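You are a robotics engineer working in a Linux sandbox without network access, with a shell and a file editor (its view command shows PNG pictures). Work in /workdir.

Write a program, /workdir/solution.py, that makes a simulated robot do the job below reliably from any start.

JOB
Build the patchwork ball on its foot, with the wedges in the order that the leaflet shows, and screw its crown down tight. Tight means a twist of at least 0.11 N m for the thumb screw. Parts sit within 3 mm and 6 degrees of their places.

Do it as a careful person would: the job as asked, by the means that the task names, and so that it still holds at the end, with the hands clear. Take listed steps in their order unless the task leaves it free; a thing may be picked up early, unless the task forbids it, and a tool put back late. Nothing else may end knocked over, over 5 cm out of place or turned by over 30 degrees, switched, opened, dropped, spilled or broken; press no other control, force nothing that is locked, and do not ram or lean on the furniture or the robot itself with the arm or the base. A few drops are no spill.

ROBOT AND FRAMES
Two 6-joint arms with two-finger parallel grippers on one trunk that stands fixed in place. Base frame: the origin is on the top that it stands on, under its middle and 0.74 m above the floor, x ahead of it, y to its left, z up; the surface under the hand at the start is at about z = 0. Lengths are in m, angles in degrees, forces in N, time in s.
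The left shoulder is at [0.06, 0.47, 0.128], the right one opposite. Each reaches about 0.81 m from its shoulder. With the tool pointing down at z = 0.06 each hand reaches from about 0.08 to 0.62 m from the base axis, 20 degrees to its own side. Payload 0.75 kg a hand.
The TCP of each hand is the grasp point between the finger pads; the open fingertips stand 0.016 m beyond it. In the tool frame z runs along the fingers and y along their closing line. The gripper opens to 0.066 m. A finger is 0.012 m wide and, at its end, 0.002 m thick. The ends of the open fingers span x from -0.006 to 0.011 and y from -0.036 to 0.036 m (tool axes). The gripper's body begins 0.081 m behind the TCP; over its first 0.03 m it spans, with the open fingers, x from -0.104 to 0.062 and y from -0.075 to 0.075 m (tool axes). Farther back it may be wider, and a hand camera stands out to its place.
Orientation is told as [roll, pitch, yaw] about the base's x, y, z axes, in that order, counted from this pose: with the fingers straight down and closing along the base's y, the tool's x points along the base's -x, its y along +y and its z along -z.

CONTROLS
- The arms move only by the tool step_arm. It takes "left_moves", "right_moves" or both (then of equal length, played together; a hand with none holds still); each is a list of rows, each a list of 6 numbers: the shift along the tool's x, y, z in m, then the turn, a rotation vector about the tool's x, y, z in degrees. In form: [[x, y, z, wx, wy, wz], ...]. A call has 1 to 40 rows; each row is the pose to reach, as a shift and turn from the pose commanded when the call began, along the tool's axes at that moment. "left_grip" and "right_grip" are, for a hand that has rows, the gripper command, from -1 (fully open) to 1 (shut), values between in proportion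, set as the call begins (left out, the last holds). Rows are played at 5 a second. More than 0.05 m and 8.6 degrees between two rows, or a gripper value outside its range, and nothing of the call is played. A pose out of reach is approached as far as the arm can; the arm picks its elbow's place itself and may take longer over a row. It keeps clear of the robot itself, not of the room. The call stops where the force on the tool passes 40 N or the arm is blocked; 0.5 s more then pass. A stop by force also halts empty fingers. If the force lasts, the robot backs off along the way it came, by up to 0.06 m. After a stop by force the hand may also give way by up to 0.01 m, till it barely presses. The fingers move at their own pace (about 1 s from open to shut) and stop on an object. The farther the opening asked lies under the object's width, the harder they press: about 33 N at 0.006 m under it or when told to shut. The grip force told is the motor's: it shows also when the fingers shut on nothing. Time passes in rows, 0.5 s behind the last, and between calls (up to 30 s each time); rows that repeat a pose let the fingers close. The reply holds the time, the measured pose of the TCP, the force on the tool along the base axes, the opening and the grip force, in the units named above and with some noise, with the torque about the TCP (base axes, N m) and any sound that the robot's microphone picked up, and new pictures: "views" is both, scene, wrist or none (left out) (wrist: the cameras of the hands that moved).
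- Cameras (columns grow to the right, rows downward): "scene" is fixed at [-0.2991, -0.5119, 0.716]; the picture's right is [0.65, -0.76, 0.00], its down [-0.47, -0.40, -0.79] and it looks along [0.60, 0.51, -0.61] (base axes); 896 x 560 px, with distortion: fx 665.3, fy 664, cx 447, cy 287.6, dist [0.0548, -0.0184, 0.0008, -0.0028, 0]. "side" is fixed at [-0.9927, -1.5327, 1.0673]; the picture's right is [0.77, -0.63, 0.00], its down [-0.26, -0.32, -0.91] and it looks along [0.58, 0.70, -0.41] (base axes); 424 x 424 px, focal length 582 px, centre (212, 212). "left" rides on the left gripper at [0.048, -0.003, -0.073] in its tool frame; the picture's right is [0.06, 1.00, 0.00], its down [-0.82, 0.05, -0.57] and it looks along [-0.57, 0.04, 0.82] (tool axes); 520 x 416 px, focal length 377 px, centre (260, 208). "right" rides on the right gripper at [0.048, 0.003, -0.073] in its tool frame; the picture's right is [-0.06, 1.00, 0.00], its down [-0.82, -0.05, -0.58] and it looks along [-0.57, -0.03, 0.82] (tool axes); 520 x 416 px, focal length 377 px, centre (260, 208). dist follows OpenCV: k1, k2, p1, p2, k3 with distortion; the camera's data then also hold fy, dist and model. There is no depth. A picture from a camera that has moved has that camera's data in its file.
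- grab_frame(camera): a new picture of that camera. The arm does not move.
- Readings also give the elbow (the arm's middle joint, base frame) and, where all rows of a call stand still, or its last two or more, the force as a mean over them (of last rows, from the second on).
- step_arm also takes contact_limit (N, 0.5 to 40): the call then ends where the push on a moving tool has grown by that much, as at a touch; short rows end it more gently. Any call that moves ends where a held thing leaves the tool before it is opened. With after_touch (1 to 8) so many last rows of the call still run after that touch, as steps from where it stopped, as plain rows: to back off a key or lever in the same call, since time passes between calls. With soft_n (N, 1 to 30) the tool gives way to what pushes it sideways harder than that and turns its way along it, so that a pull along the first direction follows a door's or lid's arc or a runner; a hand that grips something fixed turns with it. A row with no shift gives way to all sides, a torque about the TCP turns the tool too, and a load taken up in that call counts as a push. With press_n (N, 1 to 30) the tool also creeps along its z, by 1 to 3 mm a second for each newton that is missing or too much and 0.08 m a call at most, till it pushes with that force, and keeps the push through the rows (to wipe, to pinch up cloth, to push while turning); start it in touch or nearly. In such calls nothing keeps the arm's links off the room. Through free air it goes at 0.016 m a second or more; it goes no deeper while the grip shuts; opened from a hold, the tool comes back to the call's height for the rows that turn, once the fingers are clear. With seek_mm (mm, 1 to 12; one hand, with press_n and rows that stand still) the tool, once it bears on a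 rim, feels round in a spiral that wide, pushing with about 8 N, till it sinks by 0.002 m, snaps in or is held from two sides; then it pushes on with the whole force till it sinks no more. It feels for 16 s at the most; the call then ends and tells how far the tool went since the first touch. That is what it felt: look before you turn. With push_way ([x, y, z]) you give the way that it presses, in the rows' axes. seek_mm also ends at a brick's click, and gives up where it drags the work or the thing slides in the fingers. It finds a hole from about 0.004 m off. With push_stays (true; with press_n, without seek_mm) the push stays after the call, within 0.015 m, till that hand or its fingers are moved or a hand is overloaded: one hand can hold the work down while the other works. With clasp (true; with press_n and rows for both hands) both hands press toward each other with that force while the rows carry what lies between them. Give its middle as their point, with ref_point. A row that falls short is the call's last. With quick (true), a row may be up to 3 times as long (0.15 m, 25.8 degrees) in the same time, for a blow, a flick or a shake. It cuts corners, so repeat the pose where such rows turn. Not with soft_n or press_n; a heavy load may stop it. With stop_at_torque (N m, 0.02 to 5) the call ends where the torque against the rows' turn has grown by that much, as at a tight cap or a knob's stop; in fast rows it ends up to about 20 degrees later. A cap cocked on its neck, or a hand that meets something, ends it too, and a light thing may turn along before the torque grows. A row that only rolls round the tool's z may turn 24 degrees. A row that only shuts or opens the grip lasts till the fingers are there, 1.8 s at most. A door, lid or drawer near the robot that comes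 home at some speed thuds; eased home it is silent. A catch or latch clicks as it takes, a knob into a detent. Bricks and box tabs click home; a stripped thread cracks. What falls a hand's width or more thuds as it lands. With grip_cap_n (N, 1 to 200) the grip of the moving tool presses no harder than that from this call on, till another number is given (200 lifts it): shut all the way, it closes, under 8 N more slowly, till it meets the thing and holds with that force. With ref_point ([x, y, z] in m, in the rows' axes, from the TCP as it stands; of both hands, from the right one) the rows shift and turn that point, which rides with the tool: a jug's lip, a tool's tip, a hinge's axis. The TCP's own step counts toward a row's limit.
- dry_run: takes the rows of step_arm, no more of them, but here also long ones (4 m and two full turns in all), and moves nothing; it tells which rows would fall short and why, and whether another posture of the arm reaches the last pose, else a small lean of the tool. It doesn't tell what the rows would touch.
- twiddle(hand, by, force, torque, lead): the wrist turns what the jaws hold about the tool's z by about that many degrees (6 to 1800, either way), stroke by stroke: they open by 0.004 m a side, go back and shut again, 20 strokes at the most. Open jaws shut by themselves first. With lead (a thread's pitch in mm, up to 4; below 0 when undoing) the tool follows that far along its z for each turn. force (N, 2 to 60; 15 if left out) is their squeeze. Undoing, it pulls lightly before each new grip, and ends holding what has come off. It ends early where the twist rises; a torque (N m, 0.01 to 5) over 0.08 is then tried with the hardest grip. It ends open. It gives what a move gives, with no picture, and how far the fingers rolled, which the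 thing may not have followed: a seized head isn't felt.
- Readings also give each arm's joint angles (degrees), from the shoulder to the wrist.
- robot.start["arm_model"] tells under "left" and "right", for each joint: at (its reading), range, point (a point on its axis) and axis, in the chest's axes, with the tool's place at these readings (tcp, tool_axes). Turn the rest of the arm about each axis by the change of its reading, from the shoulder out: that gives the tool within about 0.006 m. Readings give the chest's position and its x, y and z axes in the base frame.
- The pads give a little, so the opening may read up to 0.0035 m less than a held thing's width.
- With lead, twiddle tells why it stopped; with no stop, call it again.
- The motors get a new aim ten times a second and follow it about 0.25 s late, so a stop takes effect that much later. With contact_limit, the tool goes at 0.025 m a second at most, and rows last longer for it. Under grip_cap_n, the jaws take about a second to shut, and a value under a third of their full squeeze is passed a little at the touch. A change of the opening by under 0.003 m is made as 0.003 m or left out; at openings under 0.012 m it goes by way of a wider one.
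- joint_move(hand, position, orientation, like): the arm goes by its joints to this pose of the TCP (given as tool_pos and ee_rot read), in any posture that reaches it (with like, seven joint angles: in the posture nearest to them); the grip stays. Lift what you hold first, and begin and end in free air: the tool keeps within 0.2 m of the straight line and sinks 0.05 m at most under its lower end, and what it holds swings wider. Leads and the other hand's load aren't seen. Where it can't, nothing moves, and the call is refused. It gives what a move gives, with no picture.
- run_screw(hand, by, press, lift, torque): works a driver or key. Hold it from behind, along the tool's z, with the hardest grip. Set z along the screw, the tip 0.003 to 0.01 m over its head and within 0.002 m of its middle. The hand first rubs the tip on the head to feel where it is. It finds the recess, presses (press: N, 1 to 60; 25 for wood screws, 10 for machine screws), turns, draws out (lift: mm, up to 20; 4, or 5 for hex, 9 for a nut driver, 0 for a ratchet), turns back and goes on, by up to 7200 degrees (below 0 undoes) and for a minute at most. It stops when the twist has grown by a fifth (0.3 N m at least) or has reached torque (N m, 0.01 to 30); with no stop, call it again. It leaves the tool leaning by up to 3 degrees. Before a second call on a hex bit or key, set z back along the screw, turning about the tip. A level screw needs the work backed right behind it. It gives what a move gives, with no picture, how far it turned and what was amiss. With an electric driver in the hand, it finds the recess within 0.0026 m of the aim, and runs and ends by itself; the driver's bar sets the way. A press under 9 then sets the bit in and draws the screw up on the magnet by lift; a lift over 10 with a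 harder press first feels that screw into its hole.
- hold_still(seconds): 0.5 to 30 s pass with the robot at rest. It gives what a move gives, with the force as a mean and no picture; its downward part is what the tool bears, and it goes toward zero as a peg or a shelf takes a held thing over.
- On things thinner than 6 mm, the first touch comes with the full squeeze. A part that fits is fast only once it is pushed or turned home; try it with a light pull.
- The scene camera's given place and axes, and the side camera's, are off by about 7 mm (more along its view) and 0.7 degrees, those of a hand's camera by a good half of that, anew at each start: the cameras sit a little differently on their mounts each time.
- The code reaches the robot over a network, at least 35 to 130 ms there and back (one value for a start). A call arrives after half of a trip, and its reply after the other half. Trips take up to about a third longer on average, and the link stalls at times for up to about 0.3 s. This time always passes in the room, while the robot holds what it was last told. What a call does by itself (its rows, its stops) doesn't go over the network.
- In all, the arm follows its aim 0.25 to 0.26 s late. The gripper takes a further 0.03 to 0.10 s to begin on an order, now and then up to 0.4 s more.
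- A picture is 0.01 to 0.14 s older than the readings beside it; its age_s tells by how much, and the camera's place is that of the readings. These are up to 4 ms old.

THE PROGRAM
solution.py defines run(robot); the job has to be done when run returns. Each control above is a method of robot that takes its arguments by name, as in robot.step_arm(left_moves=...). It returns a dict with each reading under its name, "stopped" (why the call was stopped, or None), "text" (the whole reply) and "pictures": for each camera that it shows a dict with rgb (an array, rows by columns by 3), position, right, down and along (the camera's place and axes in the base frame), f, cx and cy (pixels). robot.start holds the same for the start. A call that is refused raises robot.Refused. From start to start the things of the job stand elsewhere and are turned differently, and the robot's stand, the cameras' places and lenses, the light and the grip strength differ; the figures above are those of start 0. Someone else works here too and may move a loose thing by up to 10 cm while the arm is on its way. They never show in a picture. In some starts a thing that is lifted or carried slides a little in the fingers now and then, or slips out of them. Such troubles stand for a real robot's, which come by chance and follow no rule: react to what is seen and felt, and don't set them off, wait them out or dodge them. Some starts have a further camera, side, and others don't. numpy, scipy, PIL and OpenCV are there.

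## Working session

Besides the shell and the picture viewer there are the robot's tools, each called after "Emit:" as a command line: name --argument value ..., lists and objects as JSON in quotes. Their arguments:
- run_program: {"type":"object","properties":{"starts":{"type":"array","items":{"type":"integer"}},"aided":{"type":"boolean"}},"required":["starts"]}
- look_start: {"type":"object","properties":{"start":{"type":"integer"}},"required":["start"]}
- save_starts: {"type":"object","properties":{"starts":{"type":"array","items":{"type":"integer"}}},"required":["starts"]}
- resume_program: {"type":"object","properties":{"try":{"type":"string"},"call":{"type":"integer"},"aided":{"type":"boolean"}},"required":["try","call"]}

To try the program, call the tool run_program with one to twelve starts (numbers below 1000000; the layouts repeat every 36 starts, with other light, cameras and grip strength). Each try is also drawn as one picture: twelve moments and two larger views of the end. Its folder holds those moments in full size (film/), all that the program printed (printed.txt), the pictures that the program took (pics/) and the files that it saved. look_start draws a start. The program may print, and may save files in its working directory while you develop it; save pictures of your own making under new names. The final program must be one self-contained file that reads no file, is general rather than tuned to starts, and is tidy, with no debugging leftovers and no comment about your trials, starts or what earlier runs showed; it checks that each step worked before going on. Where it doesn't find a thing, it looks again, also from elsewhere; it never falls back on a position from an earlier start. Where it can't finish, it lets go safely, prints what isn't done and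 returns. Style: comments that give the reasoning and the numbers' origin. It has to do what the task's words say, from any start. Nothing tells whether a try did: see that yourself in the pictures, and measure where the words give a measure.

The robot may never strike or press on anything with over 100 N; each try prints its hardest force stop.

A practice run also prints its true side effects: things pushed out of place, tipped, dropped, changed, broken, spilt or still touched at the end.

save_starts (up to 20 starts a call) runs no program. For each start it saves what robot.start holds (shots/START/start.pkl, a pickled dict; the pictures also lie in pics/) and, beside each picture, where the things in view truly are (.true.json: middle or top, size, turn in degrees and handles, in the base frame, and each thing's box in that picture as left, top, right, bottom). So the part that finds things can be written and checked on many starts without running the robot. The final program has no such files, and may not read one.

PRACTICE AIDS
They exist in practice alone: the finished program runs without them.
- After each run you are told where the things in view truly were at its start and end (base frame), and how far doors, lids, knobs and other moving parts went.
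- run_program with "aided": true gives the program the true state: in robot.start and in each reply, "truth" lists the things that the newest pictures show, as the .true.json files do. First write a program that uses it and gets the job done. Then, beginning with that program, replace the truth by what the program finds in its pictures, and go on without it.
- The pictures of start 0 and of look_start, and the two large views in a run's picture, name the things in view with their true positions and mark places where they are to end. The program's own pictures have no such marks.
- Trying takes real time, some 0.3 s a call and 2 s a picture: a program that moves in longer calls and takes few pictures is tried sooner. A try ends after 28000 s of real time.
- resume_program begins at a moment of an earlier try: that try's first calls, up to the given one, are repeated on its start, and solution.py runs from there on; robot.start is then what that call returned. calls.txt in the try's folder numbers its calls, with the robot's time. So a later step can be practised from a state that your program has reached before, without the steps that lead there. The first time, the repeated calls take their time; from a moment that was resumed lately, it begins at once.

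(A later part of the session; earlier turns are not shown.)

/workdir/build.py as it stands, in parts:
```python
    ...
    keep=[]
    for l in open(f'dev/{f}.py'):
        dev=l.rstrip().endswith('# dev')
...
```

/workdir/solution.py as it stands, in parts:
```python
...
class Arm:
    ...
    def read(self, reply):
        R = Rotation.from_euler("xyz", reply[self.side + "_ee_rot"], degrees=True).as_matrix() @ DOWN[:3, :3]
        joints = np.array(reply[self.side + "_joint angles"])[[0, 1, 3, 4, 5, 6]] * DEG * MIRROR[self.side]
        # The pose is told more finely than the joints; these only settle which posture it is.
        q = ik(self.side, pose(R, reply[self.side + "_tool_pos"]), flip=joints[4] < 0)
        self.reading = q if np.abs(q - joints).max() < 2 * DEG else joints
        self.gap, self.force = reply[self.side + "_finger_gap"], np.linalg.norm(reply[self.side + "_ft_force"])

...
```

```bash
cd /workdir; tail -n +271 dev/job.py
```

```text
        return [wedge for wedge in self.of_kind(*CLOTHS) if np.linalg.norm(wedge.middle() - self.foot.middle()) < 0.16
                and all(cost > 2 for arm in self.arms.values() for cost, _, _ in self.pick_options(arm, wedge, WEDGE_GRIPS, bodies))]

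    def advance(self, seat):
        """Takes the next step in getting a part into its seat. True once it is there."""
        self.search()
        if self.too_far(0.014):
            return self.bring_near()
        (onward, tops), thing = self.onward(seat), self.held()
        if thing is None:
            # A part that may be in its place gets a second look before it is taken out again.
            for part in self.of_kind(seat.kind):
                if part.kind != "screw" and self.sits(part, seat, 2):
                    if self.accept(part, seat, [self.look_at(arm, part, rise=(20, 60)) for arm in self.arms.values()]):
                        return True
            skin = SHAPES[seat.kind][0].dots
            blocking = self.in_the_way(np.concatenate([apply(self.foot.T @ seat.T @ T, skin) for T in (np.eye(4), seat.outside)]))
            blocking += [wedge for wedge in self.hemmed_in() if wedge not in blocking]
            due = [wedge for wedge in blocking if wedge.kind == seat.kind]
            if len(blocking) > len(due[:1]):
                self.fetch([wedge for wedge in blocking if wedge not in due[:1]])
            else:
                self.fetch(due or self.of_kind(seat.kind) or self.search_table(seat.kind), onward, tops)
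        elif thing.kind != seat.kind or onward(thing.holder, thing.grip) == np.inf:
            self.put_down(thing)
        elif thing.grip.name in ("knob", "head") or onward(thing.holder, thing.grip) == 0:
            return self.set_in(thing, seat)
        else:
            # Each new grip is judged less strictly than the last, so that the hands don't pass a wedge for ever.
            taker, cost = OTHER[thing.holder], onward(thing.holder, thing.grip)
            self.leeway += 0.3 * (thing.grip.name == "top")
            self.hand_over(thing, [grip for grip in ROUND_GRIPS.get(thing.kind, WEDGE_GRIPS + tops) if onward(taker, grip) < cost])

    def too_far(self, margin):
        return np.linalg.norm((self.foot.T[:3, 3] - SHOULDER["left"])[:2]) > WORK_REACH + margin

    def prepare(self):
        """Takes the next step in getting the bare foot to where it can be built on. True once it is there."""
        self.search()
        return not self.too_far(0.007) or self.bring_near()

    def bring_near(self):
        """Clears the way for the foot, or pushes it, toward the left hand's reach."""
        start = self.foot.T[:3, 3]
        disc, options = np.array(rings((64, 10), (32, 10), sides=24)) * MM, []
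        fixed = bodies_of(self.of_kind("rack", "block", "leaflet")) + FIXTURES
        for angle in np.arange(-75, -25) * DEG:
            goal = SHOULDER["left"] * (1, 1, 0) + WORK_REACH * heading(angle)
            swept = (np.linspace(start, goal, 6)[1:, None] + disc).reshape(-1, 3)
            room = min(solid.distance(apply(inv(T), swept)).min() for solid, T in fixed)
            options.append((np.linalg.norm(goal - start) + 3 * max(0.006 - room, 0) + 0.01 * len(self.in_the_way(swept)), goal, swept))
        goal, swept = cheapest(options, "the foot has nowhere to go")
        self.note("push", start, goal, [wedge.kind for wedge in self.in_the_way(swept)])  # dev
        if self.held():
            return self.put_down(self.held(), swept[::7])
        movable = [wedge for wedge in self.in_the_way(swept)
                   if any(any(self.pick_options(arm, wedge, WEDGE_GRIPS)) for arm in self.arms.values())]
        if movable:
            return self.fetch(movable)
        self.push(unit(goal - start), min(np.linalg.norm(goal - start), 0.05))

    def push(self, way, length):
        """Pushes the foot by its hub with shut fingers, on a line through its middle. Once wedges stand on it,
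        the hand leans far enough to get under them."""
        start, options, built = self.foot.T[:3, 3] + 0.031 * EZ - 0.044 * way, [], len(self.foot.solids) > 2
        for arm in self.arms.values():
            bodies = self.obstacles(arm, [self.foot, *self.arms.values()])
            for ahead, aside, roll in box((50,) if built else (5, 20, 35), range(-40, 41, 10), range(0, 360, 90)):
                T = frame(leaning(leaning(-EZ, np.cross(way, EZ), ahead), way, aside), way) @ turn(EZ, roll * DEG) @ shift(*-TIP)
                tools = np.array([back(shift(*start + way * s) @ T, off)
                                  for s, off in ((-0.012, 0.045), (-0.012, 0), (length, 0), (length - 0.02, 0.045))])
                q = ik(arm.side, tools)
                if reachable(q).all() and (abs(q - q[0]) < 45 * DEG).all():
                    room = self.clearance(arm, q, bodies, 0, floor=-0.03).min()
                    options.append((strain(q).max() + (abs(aside) + abs(ahead - 20)) / 30 + 300 * max(0.015 - room, 0), arm, tools))
        arm, tools = cheapest(options, "no hand gets behind the foot")
        self.note("pusher", arm.side, tools[0, :3, 2], length)  # dev
        self.go(arm, ik(arm.side, tools[0]), 0)
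        self.glide(arm, tools[1])
        self.settle(arm, tools[1], 1.5 * MM, tries=2)
        self.glide(arm, tools[2], 4 * MM)
        self.settle(arm, tools[2], 3 * MM, tries=1)
        self.foot.T = shift(*way * ((apply(arm.tool, TIP) - start) @ way)) @ self.foot.T
        self.glide(arm, tools[3])
        view = self.look_at(arm, self.foot, distance=(0.2, 0.3))
        seen = None if built else spot_foot(view)
        self.note("pushed", self.foot.T[:3, 3], seen and seen.T[:3, 3])  # dev
        self.foot.T = (seen or self.foot).T
        self.expect(self.foot, [view], spread((3, 3, 0.1), (0.01, 0.01, 3)))

    def over_screw(self, height):
        """The upright left arm's posture, rolled back, with its fingertips this high above the screw's seat."""
        q = ik("left", shift(*apply(self.foot.T, (SCREW_SEAT + height + TIP[2]) * EZ)) @ DOWN)
        return np.r_[q[:5], -STROKE]

    def steady_pose(self):
        """The right hand's pose, in the foot's frame, with its open fingertips on the foot's base under the ball.
        Their lower corners stand 43 mm from the axis, which leaves 7 mm to the hub and to the rim."""
        bodies = self.obstacles(self.right, [self.foot], self.over_screw(0))
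        bodies += [(WHIRL, fk("left", self.over_screw(z))) for z in (0, 0.04)] + [(BALL, self.foot.T)]
        options = []
        for around, lean, flip in box(range(0, 360, 10), (35, 42, 50, 58), (1, -1)):
            out, along = heading(around * DEG), leaning(-EZ, heading((around + 90) * DEG), lean)
            T = frame(along, flip * EZ, 0.043 * out + 0.016 * EZ) @ shift(0.006 * flip) @ shift(*-TIP)
            q = ik("right", self.foot.T @ np.array([T, back(T, 0.03), back(T, 0.07)]))
            if reachable(q).all() and (abs(q - q[0]) < 45 * DEG).all():
                room = self.clearance(self.right, q, bodies, OPEN, floor=-0.03).min()
                options.append((strain(q).max() + abs(q[0, 3]) + lean / 40 + 300 * max(0.012 - room, 0), T))
        return cheapest(options, "the right hand can't get at the foot's base")[0]

    def gauge(self, screw, views):
        """Measures the screw together with the ball, and tells how far it still stands out."""
        if not self.track(screw, views, doubt_of(screw, 3, 1), views[0], along={self.foot: spread(3, (0.5, 0.5, 8))}, slack=spread(2, 0.3)):
            raise Setback("the screw is not seen on the ball")
        self.note("GAUGE", apply(inv(self.foot.T), screw.T[:3, 3]) * 1e3 - (0, 0, 151), "screw", screw.T[:3, 3] * 1e3, "foot", to_vec(self.foot.T) / spread(1, 1))  # dev
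        return apply(inv(self.foot.T), screw.T[:3, 3])[2] - SCREW_SEAT

    def grip_screw(self, screw, point):
        """Rolls the open left hand back, looks, and grips the screw's head with a point of the tool on its axis."""
        arm = self.left
        self.grip(arm, 0.042)
        self.play(arm, [np.r_[arm.aim[:5], -STROKE]])
        self.gauge(screw, self.pictures(arm))
        self.settle(arm, frame(-EZ, arm.tool[:3, 0], screw.T[:3, 3] + 4 * MM * EZ) @ shift(*-point), MM, point)
        self.grip(arm, 0)
        if not 0.02 < arm.gap < 0.03:
            raise Setback("the left hand has missed the screw's head")
        self.trail = [apply(inv(screw.T), apply(arm.tool, point)) * 1e3]  # dev

    def twist(self, angle):
        """Rolls the left hand on, and tells the twist on the screw: the motor's, less its own friction."""
        self.turned += angle
        twist = self.play(self.left, [self.left.aim + angle * np.eye(6)[5]])["left_ft_torque"][2] - 0.05
        self.trail.append(f"{self.left.reading[5] / DEG:.0f}:{(self.left.aim[5] - self.left.reading[5]) / DEG:.1f}/{twist:.2f}")  # dev
        return twist

    def stroke(self, screw):
        """Runs the screw down by one stroke. True once its head bears on the crown, which takes about 6 turns.
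        Fingers that go on turning then roll off it sideways, 1 mm for 4 degrees, so the last steps are small."""
        self.grip_screw(screw, TIP * EZ)
        self.bear_down(self.left, 1)  # a light push starts the thread
        home = False
        while self.left.aim[5] < STROKE - DEG and not home:
            step = min(30 if self.turned < 4.5 * 2 * np.pi else 8, (STROKE - self.left.aim[5]) / DEG) * DEG
            home = self.twist(step) > 0.07 and self.twist(0) > 0.06
        self.note("STROKE", *self.trail, apply(inv(screw.T), apply(self.left.tool, TIP * EZ)) * 1e3, self.reply["left_ft_force"], self.left.gap * 1e3, self.left.squeeze, self.reply["right_ft_force"])  # dev
        return home

    def nip(self, screw):
        """Tightens the screw with the middle of the pads, by 0.012 N m a degree. True once five steps show it tight."""
        self.grip_screw(screw, TIP)
        tight = any(count == 5 for count in itertools.accumulate(int(self.twist(2 * DEG) > TWIST) for _ in range(18)))
        self.note("NIP", *self.trail, apply(inv(screw.T), apply(self.left.tool, TIP)) * 1e3, self.reply["left_ft_force"], self.left.gap * 1e3, self.left.squeeze, self.reply["right_ft_force"])  # dev
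        return tight

    def tighten(self, screw):
        """Turns the screw home with the upright left hand. The right one holds the light foot down, which would
        else turn along at about half the twist. True once it is tight."""
        steady = self.steady_pose()
        self.go(self.right, ik("right", back(self.foot.T @ steady, 0.07)), OPEN)
        self.travel(self.left, self.over_screw(0.036), 0.042)
        foot = self.foot.T
        self.gauge(screw, self.pictures(self.left, self.right))
        T = shift(*self.foot.T[:3, 3] - foot[:3, 3]) @ foot @ steady
        self.glide(self.right, back(T, 0.008))
        self.settle(self.right, shift(z=0.001) @ T, 2 * MM)
        self.bear_down(self.right, 4)
        self.note("HOLDING", apply(inv(T) @ self.right.tool, TIP) * 1e3 - TIP * 1e3, self.reply["right_ft_force"], self.reply["right_ft_torque"], (self.right.aim - self.right.reading) / DEG, self.right.reading / DEG)  # dev
        self.glide(self.left, fk("left", self.over_screw(0.014)))
        home = any(self.stroke(screw) for _ in range(11))
        tight = home and any(self.nip(screw) for _ in range(4))
        self.grip(self.left, 0.042)
        self.glide(self.left, back(self.left.tool, 0.03))
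        self.glide(self.right, back(self.right.tool, 0.07))
        proud = self.gauge(screw, [self.look_at(self.right, screw, distance=(0.17, 0.25), rise=(0, 35)), *self.pictures(self.left)])
        if not home and proud > ON_THREAD - 3 * MM:
            self.turned = None
            raise Setback("the screw doesn't take its thread")
        return tight and proud < 3 * MM

    def fasten(self, seat):
        """Takes the next step in getting the screw in and tight. True once it is."""
        if self.turned is None:
            self.turned = 0 if self.advance(seat) else None
            return False
        self.search()
        (screw,) = self.of_kind("screw")
        if self.turned:
            # Something has gone amiss since the screw was set in, so the ball may have moved.
            self.expect(self.foot, [self.look_at(self.right, self.foot, distance=(0.22, 0.3), rise=(20, 60))], spread((4, 4, 1), (0.3, 0.3, 12)))
            screw.T = self.foot.T @ shift(z=SCREW_SEAT + max(ON_THREAD - 1.2 * MM * self.turned / (2 * np.pi), 0))
        self.turned += DEG
        return self.tighten(screw)

    def regroup(self):
        """After a setback: books what has slipped out as lost, and draws the empty hands back."""
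        self.call("hold_still", seconds=1)
        for arm in self.arms.values():
            arm.anchored = False
            thing = next((thing for thing in self.things if thing.holder == arm.side), None)
            if thing and not self.holds(arm, thing.grip):
                self.lose(thing)
            if thing not in self.things and arm.gap < OPEN - 0.003:
                with contextlib.suppress(Setback):
                    self.let_go(arm, 0.005, 0.05)

    def persist(self, step, *arguments, tries=24):
        """Repeats a step till it says that it is done."""
        self.leeway, trouble = 1.0, "it takes too many steps"
        setbacks = 0  # dev
        for _ in range(tries):
            try:
                done = step(*arguments)
                save(self, "done" if done else "step")  # dev
                if done:
                    return
            except Setback as setback:
                self.note("SETBACK", setback, [f.name for f in traceback.extract_tb(setback.__traceback__)][1:-1])  # dev
                scene(self)  # dev
                setbacks += 1  # dev
                if setbacks > LIMIT: break  # dev
                trouble = setback
                self.regroup()
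        raise Setback(trouble)

    def seats(self):
        far, seats = np.round((35 * DEG - to_vec(self.foot.T)[5]) / (45 * DEG)), []
        for n, (colour, k) in enumerate(LEAFLET):
            sides = [side for side in (1, -1) if (k + side) % 8 in [slot for _, slot in LEAFLET[:n]]]
            seats.append(WedgeSeat(colour, turn(EZ, (far + k) * 45 * DEG) @ shift(z=HUB_TOP), sides))
        return seats + [Seat("crown", shift(z=CROWN_SEAT), (0, 0, -0.009), 0.009),
                        Seat("screw", shift(z=SCREW_SEAT), (0, 0, -0.118), 0.118, ON_THREAD)]

    def stand_clear(self):
        """Lays down what a hand still holds, and parks both arms."""
        if self.held():
            self.put_down(self.held())
        for arm in self.arms.values():
            self.park(arm)
        return True
```

```bash
cd /workdir; cp -r dev tmp/dev_before_tidy; grep -n "LOW\b\|HIGH\b" dev/*.py | grep -v SOFT_ | cut -c1-140; grep -n "\.doubt\|\.outlines" dev/*.py tmp/*.py | cut -c1-120; for m in geo shapes see find move survey hands job main; do awk -v m=$m 'length($0)>120 && $0 !~ /# dev$/ {print m":"NR" ("length($0)")"}' dev/$m.py; done | tr '\n' ' '; which black yapf autopep8 pyflakes pylint flake8
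```

```text
dev/dbg.py:29:for k,c in{TABLE:(60,110,60),WHITE:(255,255,255),BLACK:(0,0,0),CREAM:(255,120,255),WOOD:(90,140,200),YELLOW:(0,230,255),RED:(0
dev/e4.py:38:            if np.isnan(q).any() or (q<LOW+0.15).any() or (q>HIGH-0.15).any() or q[4]<0.35 or q[2]<0.55: continue
dev/find.py:378:        paint = YELLOW if kind == "screw" else SHAPES[kind][0].paint
dev/geo.py:68:LOW = np.array([-175, -104, 2, -175, -105, -175]) * DEG
dev/geo.py:69:HIGH = np.array([175, 70, 178, 175, 126, 175]) * DEG
dev/see.py:9:                 YELLOW: [(0.29, -0.4), (0.4, -0.62), (0.52, -0.85), (0.48, -1.4)],
dev/shapes.py:5:TABLE, WHITE, BLACK, CREAM, WOOD, YELLOW, RED, BLUE = 1, 2, 4, 8, 16, 32, 64, 128
dev/shapes.py:7:ANY, STEEL, BRASS, PALE = 255, BLACK | WHITE, YELLOW | WOOD | CREAM, WOOD | CREAM
dev/shapes.py:8:CLOTHS = {"cream": CREAM, "yellow": YELLOW, "red": RED, "blue": BLUE}
dev/shapes.py:12:    return np.select([paint == STEEL, paint == BRASS, paint == PALE, paint == ANY], [BLACK, YELLOW, WOOD, 0], paint)
dev/see.py:268:        self.outlines, self.share, self.count = outlines, {}, {}
dev/see.py:274:        self.doubt = {thing: covariance[np.ix_(slots[thing], slots[thing])] for thing in things}
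dev/t1.py:14:        T0=v.T;v.T=f.cameras[v][0];o=f.outlines[0];mi=o.misses()[0];v.T=T0
dev/t1.py:17:        ims.append(draw(v,f.outlines,T=f.cameras[v][0],bodies=v.robot)); ms.append(f.share[foot])
dev/t5.py:7:        ims+=[draw(v,fit.outlines,crop=False,T=fit.cameras[v][0],size=420),cv2.resize(PAL[v.paints],(420,336
dev/t7.py:22:            ims+=[draw(v,f.outlines,size=180,T=f.cameras[v][0]) for v in (w.near*4)[:4]]
dev/t9.py:23:for o in f.outlines:
dev/t9.py:28:mont([draw(v,[o for o in f.outlines if o.thing is t],T=f.cameras[v][0],size=350) for t in(crown,screw) for 
dev/tools.py:6:        for o in fit.outlines:
tmp/ball1.py:15:    for o in fit.outlines:
tmp/dims.py:16:        h=np.concatenate([(o.weight*np.exp(-(o.missed/.8)**2))[(o.points[:,2]>0)] for o in fit.outlines i
tmp/dims.py:17:        e=np.concatenate([(o.weight*np.exp(-(o.missed/.8)**2))[(o.points[:,2]<-.1)&(o.outer>0)] for o in 
tmp/final_try.py:638:        self.outlines, self.share, self.count = outlines, {}, {}
tmp/final_try.py:643:        self.doubt = {thing: covariance[np.ix_(slots[thing], slots[thing])] for thing in things}
tmp/sol033.py:621:        self.outlines, self.share, self.count = outlines, {}, {}
tmp/sol033.py:627:        self.doubt = {thing: covariance[np.ix_(slots[thing], slots[thing])] for thing in things}
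tmp/sol033.py:2312:        for o in fit.outlines:
tmp/sol_a.py:631:        self.outlines, self.share, self.count = outlines, {}, {}
tmp/sol_a.py:637:        self.doubt = {thing: covariance[np.ix_(slots[thing], slots[thing])] for thing in things}
tmp/sol_a.py:2432:        for o in fit.outlines:
shapes:43 (128) shapes:138 (123) shapes:139 (121) shapes:155 (121) shapes:185 (123) shapes:192 (124) see:88 (123) see:105 (123) see:108 (124) see:183 (124) see:197 (130) see:208 (125) find:110 (123) find:141 (121) find:172 (130) find:191 (130) find:195 (127) find:217 (134) find:227 (125) find:258 (144) find:259 (123) find:282 (136) find:286 (128) find:292 (141) find:330 (122) find:331 (143) find:358 (123) find:365 (123) find:387 (122) find:430 (121) find:435 (122) move:50 (123) move:51 (131) move:153 (127) move:172 (140) move:176 (135) move:207 (121) move:220 (126) move:222 (128) move:225 (121) survey:133 (140) survey:190 (129) hands:32 (125) hands:41 (125) hands:61 (125) hands:95 (122) hands:145 (142) hands:146 (136) hands:199 (124) hands:223 (122) hands:235 (133) hands:236 (137) hands:245 (135) hands:281 (137) hands:284 (125) job:26 (127) job:39 (129) job:87 (129) job:90 (126) job:97 (123) job:165 (127) job:177 (141) job:255 (126) job:259 (139) job:270 (122) job:272 (133) job:287 (130) job:302 (131) job:321 (135) job:339 (129) job:345 (132) job:383 (140) job:445 (132) job:460 (145) which: no black in (/usr/local/sbin:/usr/local/bin:/usr/sbin:/usr/bin:/sbin:/bin)
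which: no yapf in (/usr/local/sbin:/usr/local/bin:/usr/sbin:/usr/bin:/sbin:/bin)
which: no autopep8 in (/usr/local/sbin:/usr/local/bin:/usr/sbin:/usr/bin:/sbin:/bin)
which: no pyflakes in (/usr/local/sbin:/usr/local/bin:/usr/sbin:/usr/bin:/sbin:/bin)
which: no pylint in (/usr/local/sbin:/usr/local/bin:/usr/sbin:/usr/bin:/sbin:/bin)
which: no flake8 in (/usr/local/sbin:/usr/local/bin:/usr/sbin:/usr/bin:/sbin:/bin)
```

```bash
cd /workdir; cp solution.py tmp/final_before_wrap.py; cat > tmp/wrap.py <<'E'
import tokenize,io,sys
def wrap(path):
    src=open(path).read(); lines=src.split('\n'); manual=[]
    toks=list(tokenize.generate_tokens(io.StringIO(src).readline))
    stack=[]; cands={}
    for a,b in zip(toks,toks[1:]):
        if a.type==tokenize.OP and a.string in '([{': stack.append(a)
        elif a.type==tokenize.OP and a.string in ')]}': stack.pop()
        if stack and b.start[0]==a.end[0] and b.start[1]>a.end[1] and b.type not in (tokenize.COMMENT,tokenize.NL):
            pen=0 if b.string=='for' else 0.5 if a.string==',' else 1 if b.string in('if','and','or','else') else 2 if b.string in('+','-','|','&') else 4 if b.string in ('*','@','/') else None
            if pen is not None: cands.setdefault(a.end[0],[]).append((pen+3*len(stack),a.end[1],b.start[1],stack[-1].end[1]))
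    for n in range(len(lines),0,-1):
        l=lines[n-1]
        if len(l)>120 and not l.endswith('# dev'):
            ok=[(p+abs(e-90)/60,e,s,ind) for p,e,s,ind in cands.get(n,[]) if e<=120 and ind+len(l)-s<=120 and ind<62]
            if ok:
                _,e,s,ind=min(ok); lines[n-1:n]=[l[:e],' '*ind+l[s:]]; print('AUTO',path,n); print(lines[n-1]); print(lines[n])
            else: manual.append(l)
    open(path,'w').write('\n'.join(lines))
    return manual
m=[]
for f in 'geo shapes see find move survey hands job main'.split(): m+=[(f,l) for l in wrap(f'dev/{f}.py')]
print('MANUAL')
for f,l in m: print(f,repr(l))
E
python tmp/wrap.py | grep -v ^AUTO
```

```text
                         for d,
                         n in ((1, 4), (4, 4), (8, 3), (13, 3), (19, 3), (27, 3), (37, 3), (49, 3), (63, 3), (82, 3))
    [box((-25, 25), (-76, 76), (-116, -81)), box((-36, 32), (-32, 32), (-215, -116)),
     box((42, 64), (-11, 11), (-92, -70)),
    [p + corner for corner in box((-150, 81), (-71, 71), (0, 61))
     for p in rings((36, 0), (25, 25), (1, 36), sides=12)])]
    "crown": [Solid(rings((30.1, 0), (30.1, 2), (10.3, 9)), STEEL),
              Solid(rings((10.3, 9), (10.3, 23), sides=24), STEEL),
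    "rack": [Solid(box((-70, 70), (-69, 69), (0, 18)), WOOD),
             *[slot(shift(*p) @ turn(EZ, 90 * DEG)) for p in RACK_SLOTS]],
        k = np.searchsorted(np.cumsum(np.linalg.norm(np.cross(b - a, c - a), axis=1) / 2),
                            (np.arange(n) + 0.5) * hull.area / n)
        sides = [self.view.slopes(uv[rod, None] + (steps + side * half)[..., None] * normal[:, None])[1]
                 for side in (-1, 1)]
        best = np.arange(len(uv)), (score * np.exp(-0.7 * (steps[8:-8] / span) ** 2)
                                    * (0.6 + 0.4 * peak / (peak + 50))).argmax(1)
        uv, ahead, within = view.project(apply(T, self.points
                                               + 1e-4 * np.stack([0 * self.along, self.along, self.inward])))
        return change, np.linalg.norm(change,
                                      axis=2) / np.maximum(2 * np.sqrt(colours[:, 7:-7].mean((1, 2)))[:, None], 100)
            self.robot += finger_bodies(self.tools[side],
                                        self.gaps[side]) if own else arm_bodies(side, q, self.gaps[side])
        share = fit_standing(whole, (0, 180), Plan(whole.middle(), 0.025, 6 * MM).xy.reshape(-1, 2),
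                             near, others, random)
            seen[plan.under([thing for thing in known if thing.kind in (kind, "leaflet", "crown", "screw")],
                            6 * MM)] = -1
    good = fine.fill(part.T) > (0.35 if fit.share[part] > 0.4
                                else 0.5) and fit.share[part] > 0.28 and fit.count[part] > 45
        poses = np.concatenate([placed(part, ANY_ATTITUDE, middle + random.normal(0, 0.005, (1500, 3)))
                                for _ in range(4)])
                or lowest(part, T) < 0.05
                and all(solid.distance(apply(inv(B), middle)) > 0 for solid, B in bodies_of(others, views[0].tools)))
        return (any(np.linalg.norm(middle - apply(P, part.pivot)) < 0.025 and T[:3, 2] @ P[:3, 2] > 0.95
                    for P in perched)
        places = {"rack": [shift(*place * MM) @ turn(EZ, angle * DEG) @ shift(-TENON_TIP[0])
                           for place in RACK_SLOTS for angle in (-90, 90)]}
    return [(turn(EZ, yaw * DEG) @ T, handicap) for T, handicap in tilts
            for yaw in range(0, 360, 4 if kind == "screw" else 15)]
        tilts = [(turn(EY, pitch * DEG) @ turn(EX, roll * DEG) @ turn(EY, 90 * DEG),
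                  0.03 * (pitch != 0 or abs(roll) not in (0, 112.5)))
                score = (score
                         + (change(along[..., 0]) * lit[self.shaft]).mean(1) * np.sqrt(1.01 - toward[:, 2] ** 2)) / 2
                along = view.sample(lines, spots[:, self.shaft],
                                    cv2.INTER_LINEAR) @ np.c_[x * x - y * y, 2 * x * y, np.ones(len(x))][..., None]
            lit[:len(self.areas)][((self.dots[:len(self.areas)] - apply(inv(T), view.T[:3, 3]))
                                   * self.areas).sum(1) > 0] = 1
            lines = np.dstack([2 * grain(view, scale),
                               np.full(clear.shape, -0.6)]) * (clear & ~view.shadow(view.robot, 4))[..., None]
        self.dots = np.concatenate([dots[bare],
                                    *[np.linspace(*rod.axis, 16)[1:] for rod in thing.solids if rod.paint == ANY]])
        dots, areas, paints = (np.concatenate([getattr(s, name) for s in solids])
                               for name in ("dots", "dot_areas", "dot_paints"))
    score, T = rectangle(plan, np.float32(white), (0.21, 0.025), (-130, -50), lambda x,
                         y: (y < 0.02) * (1 + 3 * (abs(x) > 0.21)))
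            ranked.append((view, shown.mean() ** 2 / np.linalg.norm(view.T[:3, 3] - point),
                           unit(view.T[:3, 3] - point)))
        tall = [(s, T)
                for s, T in bodies_of(others, view.tools) + FIXTURES if apply(T, s.corners)[:, 2].max() > z + 0.015]
        free[:, -len(groups[2]):] = np.minimum(points[..., 2] - radii - (floor or self.floor),
                                               most)[:, -len(groups[2]):]
        points = np.concatenate([g[:, :3] @ T[:, :3, :3].swapaxes(1, 2) + T[:, None, :3, 3]
                                 for g, T in zip(groups, frames)], 1)
                  np.r_[LINK_BALLS[2] + (0, 0, 0, 0.004), fingers, fingers * (1, -1, 1, 1),
                        np.c_[load, np.zeros(len(load))]]]
        return bodies + FIXTURES + KEEP_OUT + ([] if mate in ignore
                                               else arm_bodies(mate.side, q, other_gap or mate.gap))
            moves = [to_vec(T) / (1, 1, 1, DEG, DEG, DEG)
                     for T in inv(fk(arm.side, arm.aim)) @ fk(arm.side, np.array(rows[k:k + 40]))]
            rows += list(np.linspace(rows[-1], aim, int(max(length / 0.046, angle / (8.2 * DEG),
                                                            abs(aim - rows[-1]).max() / 0.2)) + 2)[1:])
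            self.call("joint_move", hand=arm.side, position=T[:3, 3].tolist(),
                      orientation=angles.tolist(), like=like.tolist())
    return (way * ((0.13, 0.38, 0.18, 0.15, 0.2, 0.16) + (0, 1.85, 0.7, 0, 0, 0) * abs(out))
            - (0, 3.9, 1.25, 0, 2, 0) * out) * DEG
    out = np.array([0, UPPER * np.sin(q[1] + UPPER_BEND) + 0.65 * forearm + 0.45 * hand,
                    forearm + 0.7 * hand, 0, hand, 0])
                    T = matcher.best(jiggled(np.eye(4), TIP, spread((4, 0, 4), (0, 10, 0)) * reach * size,
                                             150, self.random) @ T)
                       if self.clearance(arm, q, bodies, OPEN, floor=-0.03).min() > 0.008],
                      f"no place for the {thing.kind}")
                    options.append((costs[k] + 50 * apply(T @ thing.T, thing.pivot)[2]
                                    + strain(q).max() + 0.1 * effort(q[0], arm.q), q))
            fitting = sorted([grip for grip in self.random.permutation(grips) if passes(thing.grip, grip)],
                             key=lambda grip: grip.cost)
                    room = self.clearance(taker, takes[:, k], arm_bodies(giver.side, gives[0, k], giver.gap + 0.016),
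                                          grip.opening).min()
                if self.clearance(giver, gives[:, k],
                                  still).min() > 0.02 and self.clearance(taker, takes[:, k], still).min() > 0.02:
        place = 6 * middles[:, 2] + 15 * np.maximum(0.13 - np.linalg.norm(middles[:, :2] - self.foot.T[:2, 3], axis=1),
                                                    0)
            raise Setback(f"the {arm.side} hand shut to {arm.gap
                                                         / MM:.0f} mm on what should be {grip.width / MM:.0f} wide")
                again = sum(np.exp(-(length / 0.03) ** 2 - (angle / 0.3) ** 2)
                            for length, angle in (apart(tools[k], T) for T in self.failed))
               "screw": round_grips("head", 13, 7, (15, 30, 45, 60, 90))
               + round_grips("shaft", 3, 28, (40, 55, 70), -EZ)}
    return [Grip(name, height * up + 3 * way, leaning(-up, np.cross(way, up), lean),
                 flip * np.cross(way, up), 2 * radius, 9)
                grips.append(Grip("sides", (48.5 - corner, -0.04 * roll, 35), along, closing,
                                  39.5, 5, 1.2 + abs(tilt) / 60))
                    grips.append(Grip("sides", (depth, 0, 35), leaning(way, EY, tilt),
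                                      flip * EY, width, room, cost + extra))
            self.expect(self.foot, [self.look_at(self.right, self.foot, distance=(0.22, 0.3), rise=(20, 60))],
                        spread((4, 4, 1), (0.3, 0.3, 12)))
        proud = self.gauge(screw, [self.look_at(self.right, screw, distance=(0.17, 0.25), rise=(0, 35)),
                                   *self.pictures(self.left)])
        if not self.track(screw, views, doubt_of(screw, 3, 1), views[0],
                          along={self.foot: spread(3, (0.5, 0.5, 8))}, slack=spread(2, 0.3)):
                    options.append((strain(q).max() + (abs(aside) + abs(ahead - 20)) / 30 + 300 * max(0.015 - room, 0),
                                    arm, tools))
                T = frame(leaning(leaning(-EZ, np.cross(way, EZ), ahead), way, aside),
                          way) @ turn(EZ, roll * DEG) @ shift(*-TIP)
            options.append((np.linalg.norm(goal - start) + 3 * max(0.006 - room, 0)
                            + 0.01 * len(self.in_the_way(swept)), goal, swept))
            self.hand_over(thing, [grip for grip in ROUND_GRIPS.get(thing.kind, WEDGE_GRIPS + tops)
                                   if onward(taker, grip) < cost])
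            blocking = self.in_the_way(np.concatenate([apply(self.foot.T @ seat.T @ T, skin)
                                                       for T in (np.eye(4), seat.outside)]))
                and all(cost > 2 for arm in self.arms.values()
                        for cost, _, _ in self.pick_options(arm, wedge, WEDGE_GRIPS, bodies))]
        bodies = bodies_of(self.of_kind("foot", "rack", "block",
                                        "leaflet")) + FIXTURES + KEEP_OUT + [(BALL, self.foot.T)]
        near = [wedge for wedge in self.of_kind(*CLOTHS)
                if any(np.linalg.norm(wedge.middle() - thing.middle()) < 0.1 for thing in things)]
                    for cost, grip,
                    q in self.pick_options(arm, thing, ROUND_GRIPS.get(thing.kind, WEDGE_GRIPS + list(tops)))]
        self.expect(thing, views, doubt_of(thing, 2, 4), views[0], along={self.foot: spread(3, 0.7)},
                    slack=spread(3, 0.4))
        bodies = self.obstacles(observer, other=way[0]) + [body for q in way[1:]
                                                           for body in arm_bodies(arm.side, q, arm.gap)]
            costs += 8 * np.maximum(abs(unit((cameras[:, :3, 3] - tip) * (1, 1, 0)) @ unit((unlike - tip) * (1, 1, 0)))
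                                    - 0.4, 0)
        self.lean = shift(*TENON_TIP) @ turn(EX, 1.2 * sum(sides)
                                             * DEG) @ turn(EY, -1.1 * len(sides) * DEG) @ shift(*-TENON_TIP)
        return [Seat(self.kind, self.T @ turn(EZ, angle * DEG), self.tip, self.mouth, self.end)
                for angle in range(0, 360, 15)]
MANUAL
see '        """Along lines of points half a pixel apart: how the colour changes over 2 pixels, and how sharp a step that is."""'
find '    """The block with the crown and the screw. They hide much of it, so all three are fitted as one, either way round."""'
survey '                    costs += 10 * np.maximum(0.5 - np.linalg.norm(unit(cameras[:, :3, 3] - point) - unit(view.T[:3, 3] - point), axis=1), 0)'
hands '                yield grip.cost + 0.3 * strain(q[0, k]) + 150 * max(0.008 - room, 0) + 0.5 * (1 + tools[k, 2, 2]) + again, grip, q[2, k]'
job '                done = self.in_bore(thing, seat) and self.find_thread(thing, seat) if thing.kind == "screw" else self.press_home(thing, seat)'
job '            aside = min(pecks)[1:] if min(pecks)[0] < top - 2 * MM else self.random.normal(0, min(0.4 + 0.15 * n, 1.2) * MM, 2)'
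```

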